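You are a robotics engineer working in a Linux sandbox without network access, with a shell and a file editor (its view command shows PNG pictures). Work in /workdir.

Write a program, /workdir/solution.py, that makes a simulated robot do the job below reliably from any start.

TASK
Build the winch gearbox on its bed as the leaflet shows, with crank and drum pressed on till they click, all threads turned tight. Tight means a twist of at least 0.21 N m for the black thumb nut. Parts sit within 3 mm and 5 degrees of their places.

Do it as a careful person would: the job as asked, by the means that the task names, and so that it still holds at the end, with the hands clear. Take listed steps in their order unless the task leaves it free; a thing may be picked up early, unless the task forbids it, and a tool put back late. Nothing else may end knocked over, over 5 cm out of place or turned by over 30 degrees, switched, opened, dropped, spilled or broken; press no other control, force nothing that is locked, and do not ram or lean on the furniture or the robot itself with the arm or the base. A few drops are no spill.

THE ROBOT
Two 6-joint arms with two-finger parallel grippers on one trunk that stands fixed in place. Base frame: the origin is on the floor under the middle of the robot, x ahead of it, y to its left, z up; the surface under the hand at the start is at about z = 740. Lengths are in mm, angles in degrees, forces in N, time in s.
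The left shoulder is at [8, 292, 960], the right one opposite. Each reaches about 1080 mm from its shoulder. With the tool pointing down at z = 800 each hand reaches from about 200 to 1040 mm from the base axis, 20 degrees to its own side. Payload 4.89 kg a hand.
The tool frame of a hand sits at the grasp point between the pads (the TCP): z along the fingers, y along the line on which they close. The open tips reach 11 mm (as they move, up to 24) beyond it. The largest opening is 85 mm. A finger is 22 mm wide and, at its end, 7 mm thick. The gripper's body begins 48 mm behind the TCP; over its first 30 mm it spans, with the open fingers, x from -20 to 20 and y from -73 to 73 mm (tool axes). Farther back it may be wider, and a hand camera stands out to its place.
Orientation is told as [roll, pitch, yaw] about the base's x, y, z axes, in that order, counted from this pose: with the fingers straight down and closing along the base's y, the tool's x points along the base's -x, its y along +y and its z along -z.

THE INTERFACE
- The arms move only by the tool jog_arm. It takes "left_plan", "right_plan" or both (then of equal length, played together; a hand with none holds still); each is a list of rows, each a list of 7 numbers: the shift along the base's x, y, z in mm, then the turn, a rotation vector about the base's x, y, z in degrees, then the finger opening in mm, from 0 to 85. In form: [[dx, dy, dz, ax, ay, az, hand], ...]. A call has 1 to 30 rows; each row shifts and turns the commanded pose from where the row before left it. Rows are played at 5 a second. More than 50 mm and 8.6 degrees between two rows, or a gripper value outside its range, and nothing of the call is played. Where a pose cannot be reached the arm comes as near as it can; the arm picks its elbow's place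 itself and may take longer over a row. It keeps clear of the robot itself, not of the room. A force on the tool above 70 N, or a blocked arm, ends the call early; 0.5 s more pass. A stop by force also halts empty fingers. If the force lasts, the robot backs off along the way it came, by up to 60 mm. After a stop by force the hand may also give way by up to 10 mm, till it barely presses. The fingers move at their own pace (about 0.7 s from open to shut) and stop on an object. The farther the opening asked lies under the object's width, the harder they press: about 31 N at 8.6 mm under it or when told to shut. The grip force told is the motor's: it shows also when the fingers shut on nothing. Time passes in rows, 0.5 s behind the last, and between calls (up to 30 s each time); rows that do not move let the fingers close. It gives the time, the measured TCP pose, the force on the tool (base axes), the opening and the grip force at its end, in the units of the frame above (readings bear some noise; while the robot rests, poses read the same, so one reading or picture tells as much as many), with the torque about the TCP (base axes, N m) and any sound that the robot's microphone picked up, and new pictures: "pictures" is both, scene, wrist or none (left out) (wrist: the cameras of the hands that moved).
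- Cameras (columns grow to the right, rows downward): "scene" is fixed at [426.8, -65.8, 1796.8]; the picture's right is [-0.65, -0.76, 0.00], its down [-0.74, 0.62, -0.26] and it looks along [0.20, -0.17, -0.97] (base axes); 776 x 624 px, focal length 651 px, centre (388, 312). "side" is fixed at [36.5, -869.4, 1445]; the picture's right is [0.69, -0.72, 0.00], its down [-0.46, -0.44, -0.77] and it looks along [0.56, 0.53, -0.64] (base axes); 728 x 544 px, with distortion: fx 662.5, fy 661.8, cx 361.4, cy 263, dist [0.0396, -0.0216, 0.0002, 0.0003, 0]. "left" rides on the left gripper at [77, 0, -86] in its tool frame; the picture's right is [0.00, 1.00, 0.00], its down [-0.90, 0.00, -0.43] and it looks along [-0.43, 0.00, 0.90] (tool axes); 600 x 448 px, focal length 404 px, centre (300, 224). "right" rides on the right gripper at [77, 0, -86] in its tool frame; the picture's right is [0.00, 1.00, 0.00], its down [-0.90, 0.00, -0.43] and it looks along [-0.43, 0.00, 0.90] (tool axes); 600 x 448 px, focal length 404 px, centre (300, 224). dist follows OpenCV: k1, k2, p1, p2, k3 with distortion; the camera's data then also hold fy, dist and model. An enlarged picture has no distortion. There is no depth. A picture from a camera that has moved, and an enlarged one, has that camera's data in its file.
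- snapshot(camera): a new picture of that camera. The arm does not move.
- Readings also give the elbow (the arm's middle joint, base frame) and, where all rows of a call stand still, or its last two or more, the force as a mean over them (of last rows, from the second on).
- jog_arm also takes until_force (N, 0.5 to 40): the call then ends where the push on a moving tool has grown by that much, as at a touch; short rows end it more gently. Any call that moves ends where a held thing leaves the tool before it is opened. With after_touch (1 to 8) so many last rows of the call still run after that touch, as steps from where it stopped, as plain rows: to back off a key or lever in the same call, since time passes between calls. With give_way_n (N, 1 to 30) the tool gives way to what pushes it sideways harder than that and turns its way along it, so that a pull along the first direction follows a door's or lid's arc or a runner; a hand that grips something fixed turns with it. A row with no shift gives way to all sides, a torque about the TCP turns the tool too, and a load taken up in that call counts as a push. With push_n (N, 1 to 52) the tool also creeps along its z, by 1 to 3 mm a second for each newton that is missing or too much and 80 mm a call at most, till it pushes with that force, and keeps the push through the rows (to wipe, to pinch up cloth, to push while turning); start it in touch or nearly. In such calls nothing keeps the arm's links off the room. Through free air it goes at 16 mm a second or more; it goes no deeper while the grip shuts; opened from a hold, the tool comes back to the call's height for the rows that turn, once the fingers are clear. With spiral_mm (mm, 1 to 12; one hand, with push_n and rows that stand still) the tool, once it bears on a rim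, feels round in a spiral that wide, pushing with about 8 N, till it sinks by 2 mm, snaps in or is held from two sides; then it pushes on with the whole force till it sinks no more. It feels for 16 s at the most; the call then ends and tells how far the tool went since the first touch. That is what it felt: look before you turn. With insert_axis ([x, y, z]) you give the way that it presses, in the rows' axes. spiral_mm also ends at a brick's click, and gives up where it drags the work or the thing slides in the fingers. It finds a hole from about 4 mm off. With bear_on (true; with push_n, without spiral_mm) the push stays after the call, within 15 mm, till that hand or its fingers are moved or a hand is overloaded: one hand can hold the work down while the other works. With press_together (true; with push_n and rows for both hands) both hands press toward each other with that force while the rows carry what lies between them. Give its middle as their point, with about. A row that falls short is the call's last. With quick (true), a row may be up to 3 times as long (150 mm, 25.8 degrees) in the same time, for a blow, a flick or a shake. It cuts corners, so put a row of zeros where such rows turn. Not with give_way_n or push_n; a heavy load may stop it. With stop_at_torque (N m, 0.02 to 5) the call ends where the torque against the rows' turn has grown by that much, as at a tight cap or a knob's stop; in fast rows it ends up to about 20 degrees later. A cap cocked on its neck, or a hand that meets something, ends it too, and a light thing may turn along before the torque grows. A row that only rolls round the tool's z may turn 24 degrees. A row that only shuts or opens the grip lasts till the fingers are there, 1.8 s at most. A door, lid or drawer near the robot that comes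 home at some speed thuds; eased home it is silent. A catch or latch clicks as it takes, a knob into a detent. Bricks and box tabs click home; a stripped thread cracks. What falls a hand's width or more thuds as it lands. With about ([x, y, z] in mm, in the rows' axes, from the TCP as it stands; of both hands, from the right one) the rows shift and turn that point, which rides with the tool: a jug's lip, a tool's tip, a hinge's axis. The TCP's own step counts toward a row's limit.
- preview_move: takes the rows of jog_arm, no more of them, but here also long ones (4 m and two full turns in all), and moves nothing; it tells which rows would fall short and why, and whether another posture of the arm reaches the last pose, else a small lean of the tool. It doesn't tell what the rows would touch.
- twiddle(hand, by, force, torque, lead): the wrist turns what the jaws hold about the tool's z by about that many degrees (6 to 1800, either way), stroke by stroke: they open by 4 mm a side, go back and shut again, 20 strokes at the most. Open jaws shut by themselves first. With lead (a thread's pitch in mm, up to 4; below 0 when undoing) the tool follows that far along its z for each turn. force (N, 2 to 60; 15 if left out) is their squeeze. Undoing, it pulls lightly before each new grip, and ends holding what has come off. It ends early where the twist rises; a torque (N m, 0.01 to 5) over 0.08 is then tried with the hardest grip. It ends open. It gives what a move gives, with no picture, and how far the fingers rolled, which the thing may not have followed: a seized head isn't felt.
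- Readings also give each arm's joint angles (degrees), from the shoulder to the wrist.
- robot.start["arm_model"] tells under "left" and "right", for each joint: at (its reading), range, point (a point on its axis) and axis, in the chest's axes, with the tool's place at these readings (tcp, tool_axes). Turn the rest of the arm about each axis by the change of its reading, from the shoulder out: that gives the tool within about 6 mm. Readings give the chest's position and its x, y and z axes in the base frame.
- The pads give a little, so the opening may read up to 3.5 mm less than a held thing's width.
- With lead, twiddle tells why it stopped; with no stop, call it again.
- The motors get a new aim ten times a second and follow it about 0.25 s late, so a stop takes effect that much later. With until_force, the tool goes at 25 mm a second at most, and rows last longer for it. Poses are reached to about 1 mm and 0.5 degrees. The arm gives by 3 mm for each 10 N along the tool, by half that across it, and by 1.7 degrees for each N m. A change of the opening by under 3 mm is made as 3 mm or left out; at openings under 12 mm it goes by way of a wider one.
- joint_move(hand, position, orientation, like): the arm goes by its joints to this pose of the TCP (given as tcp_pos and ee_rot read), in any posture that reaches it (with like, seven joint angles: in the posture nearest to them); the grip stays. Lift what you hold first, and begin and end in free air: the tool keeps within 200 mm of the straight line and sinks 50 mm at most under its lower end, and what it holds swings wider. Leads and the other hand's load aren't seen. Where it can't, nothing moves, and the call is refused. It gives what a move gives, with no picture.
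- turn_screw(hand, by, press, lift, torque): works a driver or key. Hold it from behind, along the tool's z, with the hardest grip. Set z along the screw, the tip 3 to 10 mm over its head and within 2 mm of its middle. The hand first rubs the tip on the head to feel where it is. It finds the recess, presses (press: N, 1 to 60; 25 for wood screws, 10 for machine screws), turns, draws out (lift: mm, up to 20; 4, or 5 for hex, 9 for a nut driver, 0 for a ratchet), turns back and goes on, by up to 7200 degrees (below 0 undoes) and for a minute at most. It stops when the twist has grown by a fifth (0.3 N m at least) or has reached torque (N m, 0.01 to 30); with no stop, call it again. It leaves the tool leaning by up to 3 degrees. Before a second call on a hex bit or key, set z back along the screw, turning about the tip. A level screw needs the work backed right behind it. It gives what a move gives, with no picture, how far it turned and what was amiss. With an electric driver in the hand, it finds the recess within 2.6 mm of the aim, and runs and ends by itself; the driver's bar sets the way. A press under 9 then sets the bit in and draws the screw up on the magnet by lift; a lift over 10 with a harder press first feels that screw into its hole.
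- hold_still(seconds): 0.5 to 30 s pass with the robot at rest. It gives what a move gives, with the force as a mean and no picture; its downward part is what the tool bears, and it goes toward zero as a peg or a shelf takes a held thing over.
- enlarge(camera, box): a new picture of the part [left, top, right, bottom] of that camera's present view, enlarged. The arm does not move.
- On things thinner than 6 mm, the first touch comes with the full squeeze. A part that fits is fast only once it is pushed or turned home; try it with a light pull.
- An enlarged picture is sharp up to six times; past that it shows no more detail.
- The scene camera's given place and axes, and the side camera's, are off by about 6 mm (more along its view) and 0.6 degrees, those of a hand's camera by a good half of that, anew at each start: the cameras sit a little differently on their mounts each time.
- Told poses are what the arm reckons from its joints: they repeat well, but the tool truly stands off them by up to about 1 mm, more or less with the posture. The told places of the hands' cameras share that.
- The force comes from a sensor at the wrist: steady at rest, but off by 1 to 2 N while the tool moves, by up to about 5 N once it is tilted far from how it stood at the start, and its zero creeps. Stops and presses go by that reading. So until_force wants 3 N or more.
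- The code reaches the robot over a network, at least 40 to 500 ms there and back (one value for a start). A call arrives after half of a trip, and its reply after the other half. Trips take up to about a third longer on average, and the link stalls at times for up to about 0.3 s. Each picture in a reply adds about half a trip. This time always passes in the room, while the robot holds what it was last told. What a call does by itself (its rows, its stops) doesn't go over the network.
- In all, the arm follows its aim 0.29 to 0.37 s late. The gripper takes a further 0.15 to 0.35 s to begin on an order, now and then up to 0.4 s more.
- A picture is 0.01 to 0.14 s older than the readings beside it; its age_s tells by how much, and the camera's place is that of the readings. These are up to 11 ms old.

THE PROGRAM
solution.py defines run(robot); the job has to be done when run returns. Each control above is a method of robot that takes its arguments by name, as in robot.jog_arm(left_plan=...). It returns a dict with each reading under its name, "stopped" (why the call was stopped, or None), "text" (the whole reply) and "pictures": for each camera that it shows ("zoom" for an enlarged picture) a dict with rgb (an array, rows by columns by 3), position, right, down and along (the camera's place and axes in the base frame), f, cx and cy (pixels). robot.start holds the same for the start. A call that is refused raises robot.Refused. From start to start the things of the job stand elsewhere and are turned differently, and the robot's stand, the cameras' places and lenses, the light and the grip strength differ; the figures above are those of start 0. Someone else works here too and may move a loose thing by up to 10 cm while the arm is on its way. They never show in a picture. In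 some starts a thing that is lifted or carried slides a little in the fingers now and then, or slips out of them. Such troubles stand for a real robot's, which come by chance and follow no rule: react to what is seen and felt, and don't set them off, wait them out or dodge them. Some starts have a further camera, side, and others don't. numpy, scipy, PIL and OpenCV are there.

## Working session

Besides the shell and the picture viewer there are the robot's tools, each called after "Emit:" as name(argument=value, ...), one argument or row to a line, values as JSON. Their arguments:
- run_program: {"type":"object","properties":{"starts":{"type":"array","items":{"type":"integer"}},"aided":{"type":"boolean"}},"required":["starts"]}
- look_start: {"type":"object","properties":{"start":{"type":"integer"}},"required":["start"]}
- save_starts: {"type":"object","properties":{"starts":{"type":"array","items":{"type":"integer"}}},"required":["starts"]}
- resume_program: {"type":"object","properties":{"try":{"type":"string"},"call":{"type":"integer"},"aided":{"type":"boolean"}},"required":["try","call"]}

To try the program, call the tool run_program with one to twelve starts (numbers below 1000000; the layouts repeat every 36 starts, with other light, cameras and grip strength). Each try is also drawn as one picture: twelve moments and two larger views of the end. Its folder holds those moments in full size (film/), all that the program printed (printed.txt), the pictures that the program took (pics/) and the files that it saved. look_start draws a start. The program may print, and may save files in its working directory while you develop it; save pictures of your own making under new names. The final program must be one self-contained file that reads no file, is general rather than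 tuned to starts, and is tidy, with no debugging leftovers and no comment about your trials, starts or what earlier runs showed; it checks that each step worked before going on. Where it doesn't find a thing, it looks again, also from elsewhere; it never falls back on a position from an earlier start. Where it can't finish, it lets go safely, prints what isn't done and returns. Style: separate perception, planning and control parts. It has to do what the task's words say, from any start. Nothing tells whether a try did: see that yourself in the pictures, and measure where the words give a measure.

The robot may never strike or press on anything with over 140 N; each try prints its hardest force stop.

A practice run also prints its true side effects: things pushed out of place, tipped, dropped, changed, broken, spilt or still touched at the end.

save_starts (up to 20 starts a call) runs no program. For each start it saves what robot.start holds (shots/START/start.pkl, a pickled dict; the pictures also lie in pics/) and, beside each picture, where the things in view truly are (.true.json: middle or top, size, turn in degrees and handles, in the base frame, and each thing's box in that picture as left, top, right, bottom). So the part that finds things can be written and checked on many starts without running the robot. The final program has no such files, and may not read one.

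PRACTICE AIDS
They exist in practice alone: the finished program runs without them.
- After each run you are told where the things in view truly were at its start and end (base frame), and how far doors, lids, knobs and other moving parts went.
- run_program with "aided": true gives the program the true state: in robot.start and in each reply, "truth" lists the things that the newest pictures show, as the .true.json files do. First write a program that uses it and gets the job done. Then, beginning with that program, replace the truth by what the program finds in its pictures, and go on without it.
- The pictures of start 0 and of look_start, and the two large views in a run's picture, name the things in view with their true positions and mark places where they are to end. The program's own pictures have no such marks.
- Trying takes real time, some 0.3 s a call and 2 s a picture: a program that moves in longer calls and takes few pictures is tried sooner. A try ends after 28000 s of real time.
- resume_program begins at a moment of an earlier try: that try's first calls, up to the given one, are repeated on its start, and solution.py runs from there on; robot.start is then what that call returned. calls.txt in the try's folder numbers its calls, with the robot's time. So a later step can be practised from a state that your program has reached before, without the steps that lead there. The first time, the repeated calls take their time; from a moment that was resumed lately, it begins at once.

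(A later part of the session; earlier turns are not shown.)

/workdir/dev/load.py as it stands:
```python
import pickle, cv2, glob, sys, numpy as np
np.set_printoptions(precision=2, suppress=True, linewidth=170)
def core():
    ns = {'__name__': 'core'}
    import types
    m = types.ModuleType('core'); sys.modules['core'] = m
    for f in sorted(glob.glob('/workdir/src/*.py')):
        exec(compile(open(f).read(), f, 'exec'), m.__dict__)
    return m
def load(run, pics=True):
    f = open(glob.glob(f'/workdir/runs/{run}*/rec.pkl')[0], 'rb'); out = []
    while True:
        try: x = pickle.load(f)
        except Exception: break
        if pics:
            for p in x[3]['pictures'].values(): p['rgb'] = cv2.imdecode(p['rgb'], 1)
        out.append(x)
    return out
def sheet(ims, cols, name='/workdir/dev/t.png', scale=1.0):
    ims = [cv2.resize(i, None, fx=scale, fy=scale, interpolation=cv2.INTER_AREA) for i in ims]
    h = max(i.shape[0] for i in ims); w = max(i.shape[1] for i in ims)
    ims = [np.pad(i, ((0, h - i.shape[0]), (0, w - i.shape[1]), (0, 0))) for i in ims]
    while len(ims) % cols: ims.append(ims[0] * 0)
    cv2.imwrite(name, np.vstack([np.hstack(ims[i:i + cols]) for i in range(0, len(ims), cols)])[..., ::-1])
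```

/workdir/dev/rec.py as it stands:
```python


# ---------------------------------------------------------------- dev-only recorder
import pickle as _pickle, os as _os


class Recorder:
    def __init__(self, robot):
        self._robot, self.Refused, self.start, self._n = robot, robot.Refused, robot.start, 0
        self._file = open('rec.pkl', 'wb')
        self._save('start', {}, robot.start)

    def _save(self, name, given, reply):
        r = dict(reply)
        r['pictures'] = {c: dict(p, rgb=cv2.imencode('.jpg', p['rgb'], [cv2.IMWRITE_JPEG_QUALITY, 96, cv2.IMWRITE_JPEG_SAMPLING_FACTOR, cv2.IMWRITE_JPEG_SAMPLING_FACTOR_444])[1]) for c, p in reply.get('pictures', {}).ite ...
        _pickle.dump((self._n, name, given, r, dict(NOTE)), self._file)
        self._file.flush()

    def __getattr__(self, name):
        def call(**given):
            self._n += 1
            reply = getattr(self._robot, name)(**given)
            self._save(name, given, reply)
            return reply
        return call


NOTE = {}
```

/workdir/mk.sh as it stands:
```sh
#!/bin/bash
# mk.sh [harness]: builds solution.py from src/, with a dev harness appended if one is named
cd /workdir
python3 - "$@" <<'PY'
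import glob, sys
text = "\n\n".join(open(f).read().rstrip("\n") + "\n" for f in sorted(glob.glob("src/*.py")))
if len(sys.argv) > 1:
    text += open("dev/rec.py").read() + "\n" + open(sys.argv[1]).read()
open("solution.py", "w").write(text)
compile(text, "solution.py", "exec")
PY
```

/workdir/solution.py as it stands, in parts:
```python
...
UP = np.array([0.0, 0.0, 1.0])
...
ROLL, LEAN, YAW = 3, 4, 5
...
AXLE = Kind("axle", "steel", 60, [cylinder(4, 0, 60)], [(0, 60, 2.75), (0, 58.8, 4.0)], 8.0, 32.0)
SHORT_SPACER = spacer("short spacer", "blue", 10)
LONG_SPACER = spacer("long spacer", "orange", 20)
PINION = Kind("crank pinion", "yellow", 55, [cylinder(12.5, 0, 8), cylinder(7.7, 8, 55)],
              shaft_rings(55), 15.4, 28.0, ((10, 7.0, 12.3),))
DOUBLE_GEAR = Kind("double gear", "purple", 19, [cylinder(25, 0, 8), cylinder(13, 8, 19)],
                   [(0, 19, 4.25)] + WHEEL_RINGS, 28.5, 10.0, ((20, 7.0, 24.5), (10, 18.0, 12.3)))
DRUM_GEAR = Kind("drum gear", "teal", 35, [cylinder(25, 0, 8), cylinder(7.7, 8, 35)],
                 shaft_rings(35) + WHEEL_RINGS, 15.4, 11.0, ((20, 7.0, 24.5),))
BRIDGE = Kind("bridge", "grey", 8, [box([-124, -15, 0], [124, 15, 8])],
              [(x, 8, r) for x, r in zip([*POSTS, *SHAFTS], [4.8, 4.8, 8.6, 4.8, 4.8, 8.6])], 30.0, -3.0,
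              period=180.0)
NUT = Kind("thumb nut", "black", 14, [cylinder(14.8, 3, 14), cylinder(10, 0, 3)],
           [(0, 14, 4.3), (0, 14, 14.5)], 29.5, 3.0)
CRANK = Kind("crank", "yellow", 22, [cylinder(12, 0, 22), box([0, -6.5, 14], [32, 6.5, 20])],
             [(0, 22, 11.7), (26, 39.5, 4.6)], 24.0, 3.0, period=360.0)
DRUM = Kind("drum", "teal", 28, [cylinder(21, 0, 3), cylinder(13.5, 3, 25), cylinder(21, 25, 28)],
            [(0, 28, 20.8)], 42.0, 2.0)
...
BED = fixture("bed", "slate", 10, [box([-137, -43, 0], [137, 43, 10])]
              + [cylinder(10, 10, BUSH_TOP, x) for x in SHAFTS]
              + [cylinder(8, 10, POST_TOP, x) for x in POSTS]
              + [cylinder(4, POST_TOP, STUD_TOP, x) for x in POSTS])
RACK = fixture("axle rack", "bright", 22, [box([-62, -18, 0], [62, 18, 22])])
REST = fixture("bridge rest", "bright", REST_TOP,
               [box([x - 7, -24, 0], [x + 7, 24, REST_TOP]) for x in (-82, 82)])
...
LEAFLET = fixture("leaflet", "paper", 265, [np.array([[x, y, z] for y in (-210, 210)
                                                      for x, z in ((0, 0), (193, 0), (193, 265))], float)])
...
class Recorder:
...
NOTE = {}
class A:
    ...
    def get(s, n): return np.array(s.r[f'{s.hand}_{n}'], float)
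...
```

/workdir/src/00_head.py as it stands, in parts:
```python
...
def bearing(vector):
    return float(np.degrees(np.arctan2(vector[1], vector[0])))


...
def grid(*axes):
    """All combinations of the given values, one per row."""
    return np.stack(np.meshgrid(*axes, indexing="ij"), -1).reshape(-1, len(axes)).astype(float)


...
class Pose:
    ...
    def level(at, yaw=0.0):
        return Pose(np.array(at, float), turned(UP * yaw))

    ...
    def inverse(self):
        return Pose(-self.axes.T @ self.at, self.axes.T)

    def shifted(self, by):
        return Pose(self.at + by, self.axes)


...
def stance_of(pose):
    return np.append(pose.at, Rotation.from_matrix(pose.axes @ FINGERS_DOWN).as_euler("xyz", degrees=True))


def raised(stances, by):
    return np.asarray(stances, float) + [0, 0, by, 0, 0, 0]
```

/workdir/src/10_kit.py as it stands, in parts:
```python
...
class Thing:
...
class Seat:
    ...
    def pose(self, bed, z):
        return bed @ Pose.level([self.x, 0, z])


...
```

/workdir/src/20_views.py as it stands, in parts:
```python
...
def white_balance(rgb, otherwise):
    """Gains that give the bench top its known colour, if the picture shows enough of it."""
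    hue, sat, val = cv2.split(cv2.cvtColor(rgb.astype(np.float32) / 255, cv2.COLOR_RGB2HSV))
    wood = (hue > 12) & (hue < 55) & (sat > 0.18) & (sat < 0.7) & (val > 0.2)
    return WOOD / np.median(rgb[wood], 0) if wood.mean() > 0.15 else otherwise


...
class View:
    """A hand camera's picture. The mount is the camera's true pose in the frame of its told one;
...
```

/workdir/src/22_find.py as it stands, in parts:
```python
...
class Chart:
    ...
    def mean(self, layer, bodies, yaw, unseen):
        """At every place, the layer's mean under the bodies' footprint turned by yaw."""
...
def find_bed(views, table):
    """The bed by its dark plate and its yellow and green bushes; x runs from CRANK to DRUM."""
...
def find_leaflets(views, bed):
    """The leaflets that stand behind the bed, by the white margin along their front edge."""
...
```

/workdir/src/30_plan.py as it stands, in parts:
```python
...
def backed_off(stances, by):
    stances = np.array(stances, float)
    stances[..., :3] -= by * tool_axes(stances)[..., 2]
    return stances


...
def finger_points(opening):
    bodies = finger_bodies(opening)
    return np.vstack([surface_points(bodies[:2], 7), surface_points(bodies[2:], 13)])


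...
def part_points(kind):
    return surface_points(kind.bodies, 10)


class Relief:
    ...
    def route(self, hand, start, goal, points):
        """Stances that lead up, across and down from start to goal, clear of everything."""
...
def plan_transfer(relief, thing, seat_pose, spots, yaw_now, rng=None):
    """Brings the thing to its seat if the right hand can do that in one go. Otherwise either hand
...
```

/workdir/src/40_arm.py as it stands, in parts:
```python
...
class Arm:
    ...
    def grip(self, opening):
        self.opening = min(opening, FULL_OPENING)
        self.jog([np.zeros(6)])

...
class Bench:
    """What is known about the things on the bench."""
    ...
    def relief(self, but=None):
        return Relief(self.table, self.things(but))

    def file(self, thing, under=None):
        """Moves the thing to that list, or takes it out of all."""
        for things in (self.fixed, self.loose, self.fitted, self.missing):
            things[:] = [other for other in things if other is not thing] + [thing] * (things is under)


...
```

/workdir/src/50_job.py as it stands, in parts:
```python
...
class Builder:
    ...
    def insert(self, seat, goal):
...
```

```bash
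cd /workdir && cat > dev/layouts.py <<'E'
import sys; sys.path.insert(0,'/workdir/dev')
from load import *
c=core(); globals().update({k:v for k,v in c.__dict__.items() if not k.startswith('__')})
import json,time
K = {'steel axle': AXLE, 'short spacer': SHORT_SPACER, 'long spacer': LONG_SPACER, 'crank pinion': PINION, 'double gear': DOUBLE_GEAR, 'drum gear': DRUM_GEAR, 'bearing bridge': BRIDGE, 'black thumb nut': NUT, 'hand crank': CRANK, 'string drum': DRUM}
def truth_of(s):
    T=[]
    for f in glob.glob(f'/workdir/shots/{s}/pics/*.true.json'):
        for t in json.load(open(f))['things']:
            if not any(u['name']==t['name'] and u['centre']==t['centre'] for u in T): T.append(t)
    return T
def layout(s):
    start=pickle.load(open(f'/workdir/shots/{s}/start.pkl','rb'))
    p=start['pictures']['scene']
    v=View(p,Pose(np.zeros(3)),white_balance(p['rgb'],np.ones(3)),[])
    bed=find_bed([v],740)
    return bed, v
if __name__=='__main__':
    out={}
    for s in range(36):
        bed,v=layout(s)
        if bed is None: print(s,None); continue
        L=find_leaflets([v],bed)
        print(s,bed.at,round(bed.yaw),[(l.pose.at-bed.at,round(l.pose.yaw)) for l in L])
        out[s]=(bed.at,bed.yaw,[(l.pose.at,l.pose.yaw) for l in L])
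    pickle.dump(out,open('/workdir/dev/beds.pkl','wb'))
E
python3 dev/layouts.py
```

```text
0 [ 613. -341.  740.] -89 [(array([239.,  14.,   0.]), -3), (array([224., 665.,   0.]), 0)]
1 [ 640. -248.  740.] -91 [(array([224.,  29.,   0.]), 0), (array([ 419., -460.,    0.]), 0)]
2 [ 787. -305.  740.] -88 [(array([233., -64.,   0.]), -4), (array([215., 668.,   0.]), 0)]
3 [ 535. -236.  740.] -88 [(array([227., -40.,   0.]), -3)]
4 [ 772. -347.  740.] -91 [(array([203.,  17.,   0.]), -7), (array([227., 671.,   0.]), 0)]
5 [ 883. -245.  740.] -90 [(array([200.,  14.,   0.]), -5)]
6 [ 529. -251.  740.] -91 [(array([242., -64.,   0.]), -1)]
7 [ 829. -242.  740.] -91 [(array([230., 128.,   0.]), -8), (array([233., 674.,   0.]), -1)]
8 [ 826. -254.  740.] -89 [(array([197.,  -7.,   0.]), 0), (array([215., 665.,   0.]), 1)]
9 [ 832. -239.  740.] -88 [(array([224.,  35.,   0.]), 0), (array([221., 683.,   0.]), 0)]
10 [ 880. -239.  740.] -89 [(array([236.,  41.,   0.]), 1), (array([215., 668.,   0.]), 1)]
11 [ 841. -338.  740.] -88 [(array([206., -25.,   0.]), -5), (array([218., 674.,   0.]), 0)]
12 [ 883. -251.  740.] -88 [(array([239., -19.,   0.]), 1), (array([224., 671.,   0.]), 0)]
13 [ 538. -239.  740.] -87 [(array([200., -67.,   0.]), -8)]
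14 [ 835. -257.  740.] -91 [(array([227., -22.,   0.]), 0), (array([221., 674.,   0.]), 0)]
15 [ 631. -242.  740.] -91 []
16 [ 721. -242.  740.] -89 [(array([224.,   2.,   0.]), -5)]
17 [ 505. -338.  740.] -111 []
18 [ 832. -245.  740.] -91 [(array([203.,  47.,   0.]), 3), (array([227., 665.,   0.]), 0)]
19 [ 724. -308.  740.] -88 [(array([239., -88.,   0.]), 5), (array([221., 665.,   0.]), 0)]
20 [ 823. -242.  740.] -91 [(array([203., 116.,   0.]), -1), (array([230., 671.,   0.]), 0)]
21 [ 835. -248.  740.] -87 [(array([239.,  74.,   0.]), 0), (array([218., 674.,   0.]), 0)]
22 [ 631. -245.  740.] -89 [(array([215., -34.,   0.]), -1)]
23 [ 727. -242.  740.] -91 [(array([248.,  59.,   0.]), 3), (array([218., 665.,   0.]), 0)]
24 [ 523. -251.  740.] -89 [(array([116.,  -7.,   0.]), 0)]
25 [ 766. -356.  740.] -88 [(array([227.,   2.,   0.]), 0), (array([221., 668.,   0.]), 0)]
26 [ 733. -233.  740.] -88 [(array([239.,  56.,   0.]), 0), (array([215., 674.,   0.]), 0)]
27 [ 715. -245.  740.] -91 [(array([236.,  59.,   0.]), -2), (array([218., 668.,   0.]), 0)]
28 [ 634. -254.  740.] -91 [(array([ 236., -115.,    0.]), -6), (array([221., 668.,   0.]), 0)]
29 [ 736. -245.  740.] -88 [(array([230., 122.,   0.]), -5), (array([ 419., -361.,    0.]), 0)]
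30 [ 832. -248.  740.] -91 [(array([230.,  11.,   0.]), -1), (array([224., 674.,   0.]), 0)]
31 [ 787. -251.  740.] -90 [(array([254., -16.,   0.]), 1), (array([221., 674.,   0.]), 0)]
32 [ 766. -251.  740.] -89 [(array([230., -28.,   0.]), 0), (array([224., 668.,   0.]), 0)]
33 [ 730. -296.  740.] -91 [(array([233., -31.,   0.]), 3), (array([221., 674.,   0.]), 0)]
34 [ 775. -245.  740.] -91 [(array([206., -37.,   0.]), 9), (array([218., 665.,   0.]), 0)]
35 [ 733. -308.  740.] -87 [(array([233., -79.,   0.]), 7), (array([218., 677.,   0.]), 0)]
```

```bash
cd /workdir && cat > dev/t_plan.py <<'E'
from layouts import *
import traceback
beds=pickle.load(open('/workdir/dev/beds.pkl','rb'))
def bench_of(s):
    at,yaw,L=beds[s]
    bed=Pose.level([round((at[0]-32)/50)*50+32, round(at[1]/50)*50, 740],-90)
    if s==17: bed=Pose.level([532,-250,740],-90)
    b=Bench(bed=bed)
    l=L[0] if L and s!=24 else (bed.at+[225,0,0],0)
    b.fixed=[Thing(k,bed) for k in BED]+[Thing(LEAFLET,Pose.level(l[0]-at+bed.at if L and s!=24 else l[0],l[1])),Thing(LEAFLET,Pose.level(bed.at+[221,670,0]))]
    ax=[]
    for t in truth_of(s):
        if t['name'] in K:
            k=K[t['name']]; p=Pose.level([*t['centre'][:2],t['foot_top_z'][0]],t['yaw'])
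            if k is CRANK: p=p@Pose.level([-10,0,0])
            b.loose.append(Thing(k,p))
            if k is AXLE: ax.append(p)
            if k is BRIDGE: b.fixed.append(Thing(REST,p.shifted(-12*UP)))
    m=np.mean([p.at for p in ax],0); b.fixed.append(Thing(RACK,Pose.level([*m[:2],740],bearing(ax[0].at-ax[1].at))))
    b.spots=grid(bed.at[0]+np.arange(-290,180,12),bed.at[1]+np.arange(-550,330,12),[740])
    return b
if __name__=='__main__':
  for s in map(int,sys.argv[1:]):
    b=bench_of(s); now={h:PARKED[h].copy() for h in PARKED}; out=[]; t0=time.time(); tmax=0
    for seat in STEPS:
        for n in range(3):
            try:
                thing=min([t for t in b.loose if t.kind is seat.kind],key=lambda t:np.linalg.norm(t.middle-SHOULDERS['right']))
                t1=time.time()
                tr=plan_transfer(b.relief(thing),thing,seat.pose(b.bed,seat.rest),b.spots,now['right'][YAW])
                tmax=max(tmax,time.time()-t1)
                g=stance_of(thing.pose@tr.grip); h=tr.hand
                way=b.relief().route(h,now[h],backed_off(g,BACK_OFF),finger_points(round(tr.opening)))
                b.file(thing)
                hold=tr.grip.inverse(); home=stance_of(tr.goal@tr.grip)
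                over=seat.entry-seat.rest+14 if tr.seats else 26
                way2=b.relief().route(h,g,raised(home,over),np.vstack([finger_points(seat.kind.width),hold(part_points(seat.kind))]))
                now[h]=backed_off(home,BACK_OFF); thing.pose=tr.goal; b.file(thing,b.fitted if tr.seats else b.loose)
                note=('L' if h=='left' else '')+('' if tr.seats else 'relay')+(f' lean{g[LEAN]:.0f}' if abs(g[LEAN])>1 else '')+(f' roll{g[ROLL]:.0f}' if abs(g[ROLL])>1 else '')+(' tight' if tr.opening<seat.kind.width+20 else '')+(f' way{len(way)}/{len(way2)}' if max(len(way),len(way2))>3 else '')
                hi=max(w[2] for w in way+way2)-740
                if hi>260: note+=f' hi{hi:.0f}'
                if note: out.append(f'{seat.title}:{note}')
                if tr.seats: break
            except Trouble as e:
                out.append(f'!!{seat.title}: {e}'); break
    print(s,b.bed.at[:2],f'{time.time()-t0:.0f}s max {tmax:.1f}',out,flush=True)
E
cd dev; (python3 t_plan.py $(seq 0 2 35) > /tmp/p0.txt 2>&1 &) ; timeout 550 python3 t_plan.py $(seq 1 2 35) > /tmp/p1.txt 2>&1; cat /tmp/p0.txt /tmp/p1.txt
```

```text
0 [ 632. -350.] 8s max 2.4 ['axle 1: hi380']
2 [ 782. -300.] 7s max 2.1 ['axle 1: hi380', 'crank pinion: way3/5', 'drum gear:relay lean-30']
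4 [ 782. -350.] 5s max 1.0 ['axle 1: hi380']
6 [ 532. -250.] 5s max 0.9 ['axle 1: hi380', 'drum: lean15']
8 [ 832. -250.] 7s max 1.1 ['axle 1: hi380', 'first double gear: lean-15', 'second double gear:Lrelay lean-22 hi380', 'bridge:relay roll-12']
10 [ 882. -250.] 6s max 1.0 ['axle 1: hi380', 'axle 4: way3/5', 'short spacer: lean-7', 'second double gear:Lrelay lean30 hi380', 'drum gear: lean22 way5/3', 'bridge:relay roll12']
12 [ 882. -250.] 6s max 1.0 ['axle 1: hi380', 'axle 3: way3/5', 'axle 4: lean-7', 'long spacer: lean-22', 'first double gear: lean-7', 'second double gear:relay lean-38', 'bridge:relay roll-12']
14 [ 832. -250.] 8s max 2.2 ['axle 1: hi380', 'short spacer: lean-15', 'long spacer:relay lean-30', 'second double gear: lean-15', 'drum gear:Lrelay lean-22 hi380']
16 [ 732. -250.] 4s max 0.9 ['axle 1: hi380', 'crank: lean7']
18 [ 832. -250.] 8s max 1.6 ['axle 1: hi380', 'long spacer:relay lean-30', 'crank pinion: way3/5', 'second double gear: lean-15', 'drum gear:Lrelay lean-38 hi380']
20 [ 832. -250.] 6s max 1.8 ['axle 1: hi380', 'short spacer: lean-22', 'second double gear: lean-7', 'drum gear: lean-15', 'bridge: lean-7', 'drum:relay lean-38']
22 [ 632. -250.] 4s max 0.9 ['axle 1: hi380', 'crank pinion: lean-22', 'second double gear: lean8']
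24 [ 532. -250.] 4s max 0.9 ['axle 1: hi380']
26 [ 732. -250.] 6s max 2.4 ['axle 1: hi380', 'drum gear: lean22', 'crank:relay lean30']
1 [ 632. -250.] 7s max 2.0 ['axle 1: hi380']
3 [ 532. -250.] 5s max 1.4 ['axle 1: hi380', 'crank: lean-7 tight']
5 [ 882. -250.] 6s max 1.2 ['axle 1: hi380', 'axle 4: way3/5', 'short spacer: way3/5', 'crank pinion: lean8', 'second double gear: lean22', 'bridge:relay roll12', 'thumb nut 2: lean-7']
7 [ 832. -250.] 4s max 0.9 ['axle 1: hi380', 'axle 4: lean-7', 'drum gear: lean22', 'bridge: lean15', 'crank: lean22']
9 [ 832. -250.] 4s max 0.9 ['axle 1: hi380', 'axle 4: way3/5', 'long spacer: lean-8', 'second double gear: lean-7']
11 [ 832. -350.] 4s max 0.9 ['axle 1: hi380', 'crank pinion: lean15']
13 [ 532. -250.] 5s max 0.9 ['axle 1: hi380']
15 [ 632. -250.] 4s max 1.0 ['axle 1: hi380']
17 [ 532. -250.] 4s max 0.9 ['axle 1: hi380']
19 [ 732. -300.] 4s max 0.9 ['axle 1: hi380']
21 [ 832. -250.] 7s max 2.9 ['axle 1: hi380', 'axle 2: way3/5', 'axle 3: lean8', 'axle 4: lean7', 'drum gear:relay lean38', 'bridge: lean7']
23 [ 732. -250.] 5s max 1.0 ['axle 1: hi380', 'crank pinion: lean-7 way3/5']
25 [ 782. -350.] 6s max 2.1 ['axle 1: hi380', 'crank pinion:relay lean-30']
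27 [ 732. -250.] 4s max 1.0 ['axle 1: hi380', 'second double gear: lean-7', 'drum gear: lean-7']
29 [ 732. -250.] 5s max 0.9 ['axle 1: hi380']
31 [ 782. -250.] 4s max 1.0 ['axle 1: hi380', 'drum gear: lean22', 'thumb nut 2: lean15']
33 [ 732. -300.] 4s max 0.9 ['axle 1: hi380', 'second double gear: lean-22']
35 [ 732. -300.] 4s max 1.0 ['axle 1: hi380', 'drum gear: lean-15']
```

```bash
cd /workdir && cat > dev/h_main.py <<'E'
# ---------------------------------------------------------------- dev harness: the real program, recorded
import traceback as _tb, time as _time
_print, _log = print, open('log.txt', 'w')
_state = {}
STOP_AFTER = None


def print(*a):
    r = _state['rec']
    _print(f"[{r._n} t={r.time:.0f}]", *a, file=_log, flush=True)
    if not str(a[0]).startswith('done:'):
        _print(f"[{r._n}]", *a)


def _snapshot(builder):
    b = builder.bench
    out = {name: [(t.kind.name, t.kind.colour, t.kind.bodies if t.kind.name in ('clutter', 'unseen') else None, t.pose.at.copy(), t.pose.axes.copy()) for t in getattr(b, name)]
           for name in ('fixed', 'loose', 'fitted', 'missing')}
    out['bed'] = (b.bed.at.copy(), b.bed.axes.copy())
    out['arms'] = {h: (a.mount.at.copy(), a.mount.axes.copy(), np.array(a.gains), a.opening) for h, a in builder.hands.arms.items()}
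    out['to_do'] = len(builder.to_do)
    held = builder.held
    out['held'] = held and (held[0].hand, held[1].kind.name, held[2].at.copy(), held[2].axes.copy())
    return out


class _Rec(Recorder):
    time = 0.0

    def _save(self, name, given, reply):
        self.time = reply.get('time_s', self.time)
        NOTE.clear()
        if 'builder' in _state:
            NOTE.update(_snapshot(_state['builder']))
        NOTE['stack'] = [f.name for f in _tb.extract_stack() if f.filename.endswith('solution.py')][2:-2]
        NOTE['cpu'] = _time.process_time()
        Recorder._save(self, name, given, reply)


_Builder = Builder


class Builder(_Builder):
    def __init__(self, robot):
        _Builder.__init__(self, robot)
        _state['builder'] = self
        if STOP_AFTER is not None:
            self.to_do = self.to_do[:STOP_AFTER]


_run = run


def run(robot):
    _state['rec'] = _Rec(robot)
    try:
        _run(_state['rec'])
    except Exception:
        print(_tb.format_exc()[-900:])
    print(f"end, {len(_state['builder'].to_do)} to do, cpu {_time.process_time():.0f}, t {_state['rec'].time:.0f}")
E
sed 's/^STOP_AFTER = None/STOP_AFTER = 6/' dev/h_main.py > /tmp/h.py && ./mk.sh /tmp/h.py && wc -l solution.py
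```

```text
1642 solution.py
```

Emit:
run_program(
  starts=[0,14,3],
  aided=true,
)

```text
start 0: the program ran to its end; ended at 261 s after 123 calls; force stops 0; side effects: none; picture: runs/013_start0/film.png
truly, at the start (base frame, mm): steel axle middle [592.0, -49.0, 775.0], turned -119.0 degrees; steel axle middle [577.0, -75.0, 775.0], turned -119.0 degrees; steel axle middle [563.0, -102.0, 775.0], turned -119.0 degrees; steel axle middle [549.0, -128.0, 775.0], turned -119.0 degrees; short spacer middle [490.0, -681.0, 745.0], turned 144.0 degrees; long spacer middle [570.0, -562.0, 750.0], turned -104.0 degrees; crank pinion middle [823.0, -28.0, 767.0], turned -109.0 degrees; double gear middle [481.0, -205.0, 749.0], turned 157.0 degrees; double gear middle [773.0, -129.0, 749.0], turned -67.0 degrees; drum gear middle [743.0, -32.0, 757.0], turned -10.0 degrees; bearing bridge middle [768.0, -388.0, 756.0], turned -96.0 degrees; black thumb nut middle [501.0, -624.0, 747.0], turned -153.0 degrees; black thumb nut middle [692.0, -736.0, 747.0], turned -21.0 degrees; hand crank middle [518.0, -423.0, 760.0], turned 123.0 degrees; string drum middle [787.0, -590.0, 754.0], turned 1.0 degrees; red thumb nut middle [717.0, 210.0, 855.0], turned -90.0 degrees
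truly, at the end (base frame, mm): steel axle middle [632.0, -407.0, 782.0], turned -121.0 degrees; steel axle middle [632.0, -369.0, 782.0], turned -121.0 degrees; steel axle middle [632.0, -331.0, 782.0], turned -120.0 degrees; steel axle middle [632.0, -293.0, 782.0], turned -119.0 degrees; short spacer middle [632.0, -369.0, 775.0], turned 143.0 degrees; long spacer middle [632.0, -407.0, 780.0], turned -102.0 degrees; crank pinion middle [823.0, -28.0, 767.0], turned -109.0 degrees; double gear middle [481.0, -205.0, 749.0], turned 157.0 degrees; double gear middle [773.0, -129.0, 749.0], turned -67.0 degrees; drum gear middle [743.0, -32.0, 757.0], turned -10.0 degrees; bearing bridge middle [768.0, -388.0, 756.0], turned -96.0 degrees; black thumb nut middle [501.0, -624.0, 747.0], turned -153.0 degrees; black thumb nut middle [692.0, -736.0, 747.0], turned -21.0 degrees; hand crank middle [518.0, -423.0, 760.0], turned 123.0 degrees; string drum middle [787.0, -590.0, 754.0], turned 1.0 degrees; red thumb nut middle [717.0, 430.0, 855.0], turned -90.0 degrees
[123] end, 0 to do, cpu 22, t 261

start 14: the program ran to its end; ended at 212 s after 86 calls; force stops 0; side effects: none; picture: runs/013_start14/film.png
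truly, at the start (base frame, mm): steel axle middle [751.0, -48.0, 775.0], turned -115.0 degrees; steel axle middle [739.0, -75.0, 775.0], turned -115.0 degrees; steel axle middle [726.0, -103.0, 775.0], turned -115.0 degrees; steel axle middle [713.0, -130.0, 775.0], turned -115.0 degrees; short spacer middle [1012.0, -333.0, 745.0], turned -107.0 degrees; long spacer middle [1074.0, -541.0, 750.0], turned -94.0 degrees; crank pinion middle [717.0, -266.0, 767.0], turned -25.0 degrees; double gear middle [591.0, 23.0, 749.0], turned -80.0 degrees; double gear middle [989.0, -105.0, 749.0], turned -136.0 degrees; drum gear middle [1021.0, 120.0, 757.0], turned -114.0 degrees; bearing bridge middle [950.0, -301.0, 756.0], turned -83.0 degrees; black thumb nut middle [800.0, -485.0, 747.0], turned -12.0 degrees; black thumb nut middle [677.0, -454.0, 747.0], turned -36.0 degrees; hand crank middle [687.0, -532.0, 760.0], turned -24.0 degrees; string drum middle [870.0, -449.0, 754.0], turned 160.0 degrees; axle block middle [732.0, -89.0, 751.0], turned -115.0 degrees
truly, at the end (base frame, mm): steel axle middle [751.0, -48.0, 775.0], turned -115.0 degrees; steel axle middle [832.0, -269.0, 782.0], turned -120.0 degrees; steel axle middle [832.0, -231.0, 782.0], turned -104.0 degrees; steel axle middle [832.0, -193.0, 782.0], turned -119.0 degrees; short spacer middle [1012.0, -333.0, 745.0], turned -107.0 degrees; long spacer middle [1074.0, -541.0, 750.0], turned -94.0 degrees; crank pinion middle [717.0, -266.0, 767.0], turned -25.0 degrees; double gear middle [591.0, 23.0, 749.0], turned -80.0 degrees; double gear middle [989.0, -105.0, 749.0], turned -136.0 degrees; drum gear middle [1021.0, 120.0, 757.0], turned -114.0 degrees; bearing bridge middle [950.0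, -301.0, 756.0], turned -83.0 degrees; black thumb nut middle [800.0, -485.0, 747.0], turned -12.0 degrees; black thumb nut middle [677.0, -454.0, 747.0], turned -36.0 degrees; hand crank middle [687.0, -532.0, 760.0], turned -24.0 degrees; string drum middle [870.0, -449.0, 754.0], turned 160.0 degrees
[85] axle 3: the right hand did not get where it was sent
[85] axle 3: no way to take the axle
[85] axle 3: no way to take the axle
[85] axle 3: no way to take the axle
[85] axle 3: no way to take the axle
[85] axle 3: no way to take the axle
[85] axle 3: no way to take the axle
[85] axle 3: no way to take the axle
[85] axle 3: no way to take the axle
[85] gave up on the axle 3. Not done: axle 3, axle 4, short spacer, long spacer
[86] end, 4 to do, cpu 86, t 212

start 3: the program ran to its end; ended at 307 s after 121 calls; force stops 0; side effects: none; picture: runs/013_start3/film.png
truly, at the start (base frame, mm): steel axle middle [492.0, 18.0, 775.0], turned -88.0 degrees; steel axle middle [493.0, -12.0, 775.0], turned -88.0 degrees; steel axle middle [493.0, -42.0, 775.0], turned -88.0 degrees; steel axle middle [494.0, -72.0, 775.0], turned -88.0 degrees; short spacer middle [592.0, -622.0, 745.0], turned -163.0 degrees; long spacer middle [685.0, -399.0, 750.0], turned 100.0 degrees; crank pinion middle [307.0, -28.0, 767.0], turned 54.0 degrees; double gear middle [583.0, -48.0, 749.0], turned -6.0 degrees; double gear middle [607.0, 51.0, 749.0], turned -72.0 degrees; drum gear middle [706.0, 35.0, 757.0], turned -23.0 degrees; bearing bridge middle [651.0, -248.0, 756.0], turned -87.0 degrees; black thumb nut middle [398.0, -297.0, 747.0], turned 1.0 degrees; black thumb nut middle [412.0, -235.0, 747.0], turned 24.0 degrees; hand crank middle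 [592.0, -302.0, 760.0], turned -99.0 degrees; string drum middle [533.0, -503.0, 754.0], turned 141.0 degrees; red thumb nut middle [617.0, 310.0, 855.0], turned -90.0 degrees
truly, at the end (base frame, mm): steel axle middle [532.0, -307.0, 782.0], turned -91.0 degrees; steel axle middle [532.0, -269.0, 782.0], turned -91.0 degrees; steel axle middle [532.0, -231.0, 782.0], turned -90.0 degrees; steel axle middle [532.0, -193.0, 782.0], turned -90.0 degrees; short spacer middle [532.0, -269.0, 775.0], turned -162.0 degrees; long spacer middle [532.0, -307.0, 780.0], turned 100.0 degrees; crank pinion middle [307.0, -28.0, 767.0], turned 54.0 degrees; double gear middle [583.0, -48.0, 749.0], turned -6.0 degrees; double gear middle [607.0, 51.0, 749.0], turned -72.0 degrees; drum gear middle [706.0, 35.0, 757.0], turned -23.0 degrees; bearing bridge middle [651.0, -248.0, 756.0], turned -87.0 degrees; black thumb nut middle [398.0, -297.0, 747.0], turned 1.0 degrees; black thumb nut middle [412.0, -235.0, 747.0], turned 24.0 degrees; hand crank middle [592.0, -302.0, 760.0], turned -99.0 degrees; string drum middle [533.0, -503.0, 754.0], turned 141.0 degrees; red thumb nut middle [617.0, 530.0, 855.0], turned -90.0 degrees
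[121] end, 0 to do, cpu 21, t 307
```

```bash
cd /workdir && cat > dev/show.py <<'E'
import sys; sys.path.insert(0,'/workdir/dev')
from load import *
run=sys.argv[1]; a=int(sys.argv[2]) if len(sys.argv)>2 else 0; b=int(sys.argv[3]) if len(sys.argv)>3 else 10**6
for n,name,given,r,note in load(run+'/' if False else run,False):
    if a<=n<=b:
        h='left' if ('left_plan' in given or given.get('camera')=='left' or given.get('hand')=='left') else 'right'
        plan=np.array(given.get(h+'_plan',[[0]*7]))
        o={k:(np.round(v,1).tolist() if isinstance(v,list) else v) for k,v in given.items() if not k.endswith('_plan') and k not in('camera','hand','insert_axis','box')}
        st='>'.join(s for s in note.get('stack',[]) if s not in('run','build','fit','call','jog'))
        print(n,f"t{r.get('time_s',0):.0f}",h[0],name[:4],st[-42:],f"{len(plan)}r",plan[:,:6].sum(0).round(0).astype(int).tolist(),int(plan[-1,6]),o or '','->',r.get(h+'_tcp_pos'),r.get(h+'_ee_rot'),'w',r.get(h+'_width'),'F',r.get(h+'_ft_force'),(r.get('stopped') or '')[:90],r.get('heard') or '')
E
sed -i "s#glob.glob(f'/workdir/runs/{run}\*/rec.pkl')\[0\]#(glob.glob(f'/workdir/runs/{run}/rec.pkl') or glob.glob(f'/workdir/runs/{run}*/rec.pkl'))[0]#" dev/load.py; python3 dev/show.py 013_start14 0 90 | cut -c1-260
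```

```text
0 t0 r star  1r [0, 0, 0, 0, 0, 0] 0  -> [517.0, -353.9, 1040.3] [0.0, 0.0, 0.1] w 85.1 F [0.0, 0.0, 0.0]  
1 t3 l jog_ explore>park>travel>follow 12r [-129, 365, 42, 0, 0, 0] 85  -> [420.0, 479.8, 1119.7] [0.0, -0.1, 0.0] w 85.1 F [-0.4, -0.4, -0.3]  
2 t6 r jog_ explore>park>travel>follow 9r [-67, -246, 80, 0, 0, 0] 85  -> [449.8, -600.6, 1119.8] [0.0, 0.0, 0.1] w 85.1 F [-0.3, 0.2, 0.0]  
3 t9 r jog_ plore>look_for_bed>view>send>travel>follow 12r [198, 301, -46, 0, 3, 0] 85  -> [648.1, -299.5, 1074.1] [0.0, 2.8, -0.1] w 85.1 F [-0.2, -0.3, 0.3]  
4 t0 r enla explore>look_for_bed>view>look 1r [0, 0, 0, 0, 0, 0] 0  -> None None w None F None  
5 t15 r jog_ xplore>survey>view>send>park>travel>follow 12r [-198, -300, 46, 0, -3, 0] 85  -> [449.8, -600.7, 1120.1] [-0.1, -0.1, 0.1] w 85.1 F [0.5, 0.1, -0.1]  
6 t19 l jog_ explore>survey>view>send>travel>follow 17r [553, -197, -67, 0, -17, 0] 85  -> [972.8, 282.1, 1051.8] [0.0, -17.0, 0.0] w 85.1 F [-0.4, 0.2, -0.3]  
7 t0 l enla explore>survey>view>look 1r [0, 0, 0, 0, 0, 0] 0  -> None None w None F None  
8 t22 l jog_ explore>survey>view>send>travel>follow 7r [-137, 1, 22, 0, 18, 0] 85  -> [836.2, 283.1, 1074.5] [0.0, 0.5, 0.0] w 85.1 F [0.1, -0.1, -0.3]  
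9 t0 l enla explore>survey>view>look 1r [0, 0, 0, 0, 0, 0] 0  -> None None w None F None  
10 t24 l jog_ explore>survey>view>send>travel>follow 7r [-171, 0, -5, 0, 12, 0] 85  -> [664.3, 283.0, 1069.5] [-0.1, 12.6, 0.0] w 85.1 F [0.0, -0.5, -0.1]  
11 t0 l enla explore>survey>view>look 1r [0, 0, 0, 0, 0, 0] 0  -> None None w None F None  
12 t28 l jog_ xplore>survey>view>send>park>travel>follow 11r [-244, 197, 50, 0, -13, 0] 85  -> [420.6, 480.2, 1120.1] [0.2, 0.2, -0.1] w 85.1 F [-0.6, -0.4, 0.0]  
13 t32 r jog_ explore>survey>view>send>travel>follow 16r [215, 514, -51, 0, 13, 0] 85  -> [665.0, -86.6, 1069.3] [0.0, 12.7, -0.4] w 85.1 F [-1.0, 0.7, 0.2]  
14 t0 r enla explore>survey>view>look 1r [0, 0, 0, 0, 0, 0] 0  -> None None w None F None  
15 t36 r jog_ explore>survey>view>send>travel>follow 13r [0, -440, 0, 0, 0, 0] 85  -> [665.7, -527.0, 1069.4] [0.1, 12.8, 0.1] w 85.1 F [-0.9, 1.1, 0.5]  
16 t0 r enla explore>survey>view>look 1r [0, 0, 0, 0, 0, 0] 0  -> None None w None F None  
17 t39 r jog_ explore>survey>view>send>travel>follow 7r [170, 0, 4, 0, -12, 0] 85  -> [835.3, -527.2, 1073.8] [0.0, 0.8, 0.1] w 85.1 F [0.0, 0.5, -0.2]  
18 t0 r enla explore>survey>view>look 1r [0, 0, 0, 0, 0, 0] 0  -> None None w None F None  
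19 t41 r jog_ explore>survey>view>send>travel>follow 7r [138, 0, -21, 0, -18, 0] 85  -> [972.6, -526.0, 1052.4] [0.0, -17.0, 0.1] w 85.1 F [1.3, -0.7, -0.2]  
20 t0 r enla explore>survey>view>look 1r [0, 0, 0, 0, 0, 0] 0  -> None None w None F None  
21 t45 r jog_ explore>survey>view>send>travel>follow 14r [-95, 439, 74, 0, -6, 0] 85  -> [877.9, -87.8, 1126.7] [-0.3, -23.4, -0.1] w 85.1 F [1.8, -1.0, -0.4]  
22 t0 r enla explore>survey>view>look 1r [0, 0, 0, 0, 0, 0] 0  -> None None w None F None  
23 t48 r jog_ explore>survey>view>send>travel>follow 6r [-77, 1, -56, 0, 18, 0] 85  -> [800.8, -87.0, 1070.5] [0.1, -5.4, 0.1] w 85.1 F [0.6, -0.4, 0.1]  
24 t0 r enla explore>survey>view>look 1r [0, 0, 0, 0, 0, 0] 0  -> None None w None F None  
25 t52 r jog_ ore>calibrate_hand>view>send>travel>follow 8r [46, -170, -114, 0, 6, 0] 85  -> [846.9, -257.1, 957.1] [0.3, 0.9, 0.1] w 85.1 F [0.1, 0.6, 0.0]  
26 t0 r enla explore>calibrate_hand>view>look 1r [0, 0, 0, 0, 0, 0] 0  -> None None w None F None  
27 t56 r jog_ ore>calibrate_hand>view>send>travel>follow 16r [-18, -36, -88, 0, 0, -90] 85  -> [828.7, -293.4, 868.0] [-0.4, 0.9, -89.9] w 85.1 F [-0.3, 0.4, 0.3]  
28 t0 r enla explore>calibrate_hand>view>look 1r [0, 0, 0, 0, 0, 0] 0  -> None None w None F None  
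29 t59 r jog_ ore>calibrate_hand>view>send>travel>follow 12r [-29, 19, 11, 0, 0, -60] 85  -> [798.7, -274.5, 878.9] [0.3, 0.5, -150.3] w 85.1 F [0.6, 0.0, -0.2]  
30 t0 r enla explore>calibrate_hand>view>look 1r [0, 0, 0, 0, 0, 0] 0  -> None None w None F None  
31 t65 r jog_ ore>calibrate_hand>view>send>travel>follow 24r [34, 18, -4, -13, -3, 150] 85  -> [832.7, -257.5, 874.7] [-0.2, -17.2, -0.1] w 85.1 F [0.8, -1.1, -0.3]  
32 t0 r enla explore>calibrate_hand>view>look 1r [0, 0, 0, 0, 0, 0] 0  -> None None w None F None  
33 t67 r jog_ ore>calibrate_hand>view>send>travel>follow 7r [52, 0, -26, 0, 30, 0] 85  -> [884.9, -257.0, 849.3] [0.2, 12.6, -0.1] w 85.1 F [-1.1, 1.3, 0.6]  
34 t0 r enla explore>calibrate_hand>view>look 1r [0, 0, 0, 0, 0, 0] 0  -> None None w None F None  
35 t71 r jog_ ore>calibrate_hand>view>send>travel>follow 16r [-56, 36, 20, 7, -8, 90] 85  -> [828.9, -221.0, 869.1] [0.0, 0.8, 90.2] w 85.1 F [0.2, 0.1, -0.3]  
36 t0 r enla explore>calibrate_hand>view>look 1r [0, 0, 0, 0, 0, 0] 0  -> None None w None F None  
37 t74 r jog_ ore>calibrate_hand>view>send>travel>follow 11r [-30, -19, 10, 0, 0, 60] 85  -> [799.2, -239.5, 878.6] [-0.2, 0.8, 150.1] w 85.1 F [0.6, 0.0, 0.2]  
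38 t0 r enla explore>calibrate_hand>view>look 1r [0, 0, 0, 0, 0, 0] 0  -> None None w None F None  
39 t83 r jog_ alibrate_hand>view>send>park>travel>follow 24r [-349, -360, 241, 1, 0, -150] 85  -> [450.9, -600.7, 1120.1] [-0.2, -0.2, -0.1] w 85.1 F [0.0, 0.0, 0.0]  
40 t88 l jog_ ore>calibrate_hand>view>send>travel>follow 20r [338, -656, -139, -10, -25, -45] 85  -> [758.4, -175.9, 980.6] [-0.2, -27.0, -44.9] w 85.1 F [-0.9, 0.2, 0.8]  
41 t0 l enla explore>calibrate_hand>view>look 1r [0, 0, 0, 0, 0, 0] 0  -> None None w None F None  
42 t90 l jog_ ore>calibrate_hand>view>send>travel>follow 6r [59, -59, -99, 0, 0, 0] 85  -> [817.0, -235.1, 880.9] [0.1, -27.5, -45.0] w 85.1 F [-0.7, 0.4, 0.5]  
43 t0 l enla explore>calibrate_hand>view>look 1r [0, 0, 0, 0, 0, 0] 0  -> None None w None F None  
44 t93 l jog_ ore>calibrate_hand>view>send>travel>follow 9r [11, 36, 10, -7, -3, -40] 85  -> [827.8, -199.2, 891.4] [0.0, -35.2, -84.7] w 85.1 F [-1.1, -0.4, 0.4]  
45 t0 l enla explore>calibrate_hand>view>look 1r [0, 0, 0, 0, 0, 0] 0  -> None None w None F None  
46 t96 l jog_ ore>calibrate_hand>view>send>travel>follow 14r [-34, -47, 4, 4, 4, 80] 85  -> [793.5, -246.2, 896.5] [-0.3, -29.2, -5.2] w 85.1 F [-1.5, 0.4, -0.4]  
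47 t0 l enla explore>calibrate_hand>view>look 1r [0, 0, 0, 0, 0, 0] 0  -> None None w None F None  
48 t110 l jog_ bring>pick>send>park>travel>follow 22r [-374, 726, 224, 2, 29, 5] 85  -> [420.1, 478.9, 1120.4] [0.3, -0.2, 0.2] w 85.1 F [-0.6, -0.7, -0.9]  
49 t114 r jog_ bring>pick>send>travel>follow 17r [262, 472, -244, 0, 0, 50] 30  -> [712.6, -128.6, 876.5] [0.4, 0.5, 49.9] w 30.5 F [0.1, 0.3, 0.3]  
50 t0 r enla bring>pick>look 1r [0, 0, 0, 0, 0, 0] 0  -> None None w None F None  
51 t116 r jog_ bring>pick>follow 5r [1, -2, -36, 0, -1, 0] 30  -> [713.6, -130.9, 840.9] [0.0, -0.5, 49.9] w 30.5 F [-0.2, 0.1, 0.1]  
52 t120 r jog_ bring>pick>feel 13r [0, 1, -40, 0, 0, 0] 30 {'until_force': 8.0} -> [713.6, -129.1, 800.6] [-0.4, -0.1, 49.9] w 30.5 F [0.3, 0.4, 0.3]  
53 t121 r jog_ bring>pick>grip 1r [0, 0, 0, 0, 0, 0] 0  -> [713.7, -129.1, 800.6] [0.0, 0.2, 49.9] w 8.1 F [-0.2, 0.4, 0.5]  
54 t125 r jog_ bring>insert>carry>travel>follow 16r [119, -63, 39, 0, 0, -5] 0  -> [831.7, -192.7, 839.9] [-0.1, 0.2, 45.7] w 8.1 F [-0.1, 0.4, 0.0]  
55 t0 r enla bring>insert>carry>look 1r [0, 0, 0, 0, 0, 0] 0  -> None None w None F None  
56 t127 r jog_ bring>insert>follow 4r [1, 1, -10, 0, 0, 0] 0  -> [833.2, -191.6, 829.0] [-0.1, 0.2, 45.2] w 8.1 F [-0.5, -0.2, 0.2]  
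57 t130 r jog_ bring>insert>feel 8r [-1, 0, -25, 0, 0, 0] 0 {'until_force': 8.0} -> [832.1, -191.4, 807.7] [-0.1, 0.2, 45.2] w 8.1 F [-0.3, 0.6, 1.4] stopped in row 8 (right hand): the force on the tool changed by as much as was asked; the  
58 t131 r jog_ bring>insert>release>grip 1r [0, 0, 0, 0, 0, 0] 18  -> [832.1, -191.4, 807.7] [-0.1, 0.2, 45.2] w 17.6 F [-0.3, 0.6, 0.6]  
59 t133 r jog_ bring>insert>release>back_off>follow 7r [0, 0, 75, 0, 0, 0] 18  -> [832.0, -191.4, 882.1] [-0.1, 0.2, 45.2] w 17.6 F [-0.1, 0.3, -0.4]  
60 t0 r enla bring>height_on_pin>look 1r [0, 0, 0, 0, 0, 0] 0  -> None None w None F None  
61 t135 r jog_ bring>pick>send>travel>follow 7r [-106, 90, -6, 0, 0, 5] 30  -> [725.8, -101.2, 875.8] [0.3, 0.1, 49.9] w 29.7 F [0.3, 0.5, 0.2]  
62 t0 r enla bring>pick>look 1r [0, 0, 0, 0, 0, 0] 0  -> None None w None F None  
63 t137 r jog_ bring>pick>follow 5r [0, -1, -35, 0, 0, 0] 30  -> [725.9, -102.7, 841.3] [-0.1, -0.3, 49.9] w 29.7 F [-0.3, 0.3, 0.2]  
64 t141 r jog_ bring>pick>feel 13r [0, 0, -40, 0, 0, 0] 30 {'until_force': 8.0} -> [725.9, -102.8, 800.5] [0.0, 0.4, 49.9] w 29.7 F [0.1, 0.0, 0.1]  
65 t142 r jog_ bring>pick>grip 1r [0, 0, 0, 0, 0, 0] 0  -> [725.8, -102.7, 800.6] [0.0, 0.4, 49.9] w 8.1 F [0.0, 0.3, 0.1]  
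66 t146 r jog_ bring>insert>carry>travel>follow 17r [106, -128, 39, 0, 0, 10] 0  -> [832.1, -230.6, 839.1] [0.1, 0.1, 60.7] w 8.1 F [-0.2, 0.2, -0.3]  
67 t0 r enla bring>insert>carry>look 1r [0, 0, 0, 0, 0, 0] 0  -> None None w None F None  
68 t148 r jog_ bring>insert>follow 4r [0, 0, -9, 0, 0, 0] 0  -> [832.0, -230.8, 830.2] [-0.2, 0.5, 60.2] w 8.1 F [-0.2, 0.3, 0.4]  
69 t150 r jog_ bring>insert>feel 8r [0, 0, -27, 0, 0, 0] 0 {'until_force': 8.0} -> [831.7, -230.2, 807.5] [-0.2, 0.6, 60.2] w 8.1 F [-2.0, 0.2, 6.3]  
70 t152 r jog_ bring>insert>release>grip 1r [0, 0, 0, 0, 0, 0] 18  -> [831.7, -230.2, 807.5] [-0.2, 0.5, 60.2] w 17.6 F [-0.1, 0.2, 0.2]  
71 t154 r jog_ bring>insert>release>back_off>follow 7r [0, 1, 75, 0, 0, 0] 18  -> [832.0, -229.7, 879.2] [-0.2, 0.5, 60.2] w 17.6 F [-0.3, 0.3, -0.4]  
72 t0 r enla bring>height_on_pin>look 1r [0, 0, 0, 0, 0, 0] 0  -> None None w None F None  
73 t157 r jog_ bring>pick>send>travel>follow 8r [-94, 156, -3, 1, 0, 5] 30  -> [738.2, -74.3, 875.2] [0.1, -0.2, 64.8] w 29.7 F [-0.4, 0.1, -0.1]  
74 t0 r enla bring>pick>look 1r [0, 0, 0, 0, 0, 0] 0  -> None None w None F None  
75 t159 r jog_ bring>pick>follow 5r [0, -1, -34, 0, 0, 0] 30  -> [738.4, -75.4, 841.1] [0.1, -0.1, 65.3] w 29.7 F [-0.3, 0.0, 0.6]  
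76 t162 r jog_ bring>pick>feel 13r [0, 0, -40, 0, 0, 0] 30 {'until_force': 8.0} -> [738.7, -75.2, 801.4] [-0.1, 0.3, 64.8] w 29.7 F [-0.4, 0.4, 0.5]  
77 t163 r jog_ bring>pick>grip 1r [0, 0, 0, 0, 0, 0] 0  -> [738.7, -75.2, 801.4] [0.0, 0.3, 64.8] w 8.1 F [-0.4, 0.3, 0.8]  
78 t168 r jog_ bring>insert>carry>travel>follow 19r [94, -193, 39, 0, 0, -5] 0  -> [832.2, -268.7, 839.7] [0.1, 0.5, 60.6] w 8.1 F [-0.1, 0.0, 0.1]  
79 t0 r enla bring>insert>carry>look 1r [0, 0, 0, 0, 0, 0] 0  -> None None w None F None  
80 t170 r jog_ bring>insert>follow 4r [0, 1, -9, 0, 0, 0] 0  -> [832.4, -268.5, 830.4] [0.3, 0.1, 60.1] w 8.1 F [-0.4, 0.4, -0.1]  
81 t171 r jog_ bring>insert>feel 8r [0, 0, -26, 0, 0, 0] 0 {'until_force': 8.0} -> [832.0, -268.8, 823.8] [-0.1, -0.2, 60.1] w 8.1 F [0.2, 0.3, -0.4] stopped in row 5 (right hand): the force on the tool changed by as much as was asked; the  
82 t174 r jog_ bring>insert>press 8r [0, 0, 0, 0, 0, 0] 0 {'push_n': 10, 'about': [0.1, 0.1, -0.0]} -> [831.9, -268.5, 807.8] [-0.1, -0.1, 60.1] w 8.1 F [-3.7, 0.0, 10.0]  
83 t174 r jog_ bring>insert>feel 1r [0, 0, -3, 0, 0, 0] 0 {'until_force': 8.0} -> [832.2, -268.0, 807.8] [0.0, 0.5, 60.1] w 8.1 F [-4.7, 0.7, 16.0]  
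84 t176 r jog_ bring>insert>release>grip 1r [0, 0, 0, 0, 0, 0] 18  -> [832.9, -268.1, 807.2] [0.1, 0.6, 60.1] w 17.6 F [-0.6, 0.2, 0.2]  
85 t178 r jog_ bring>insert>release>back_off>follow 7r [1, 1, 75, 0, 0, 0] 18  -> [832.8, -267.1, 874.6] [0.1, 0.6, 60.1] w 17.6 F [-0.5, 0.4, -0.1]  
86 t212 r jog_ park>travel>follow 16r [-383, -333, 245, 0, -1, -60] 18  -> [450.0, -600.0, 1120.5] [0.1, -0.1, 0.3] w 17.6 F [0.0, 0.0, 0.1]  
```

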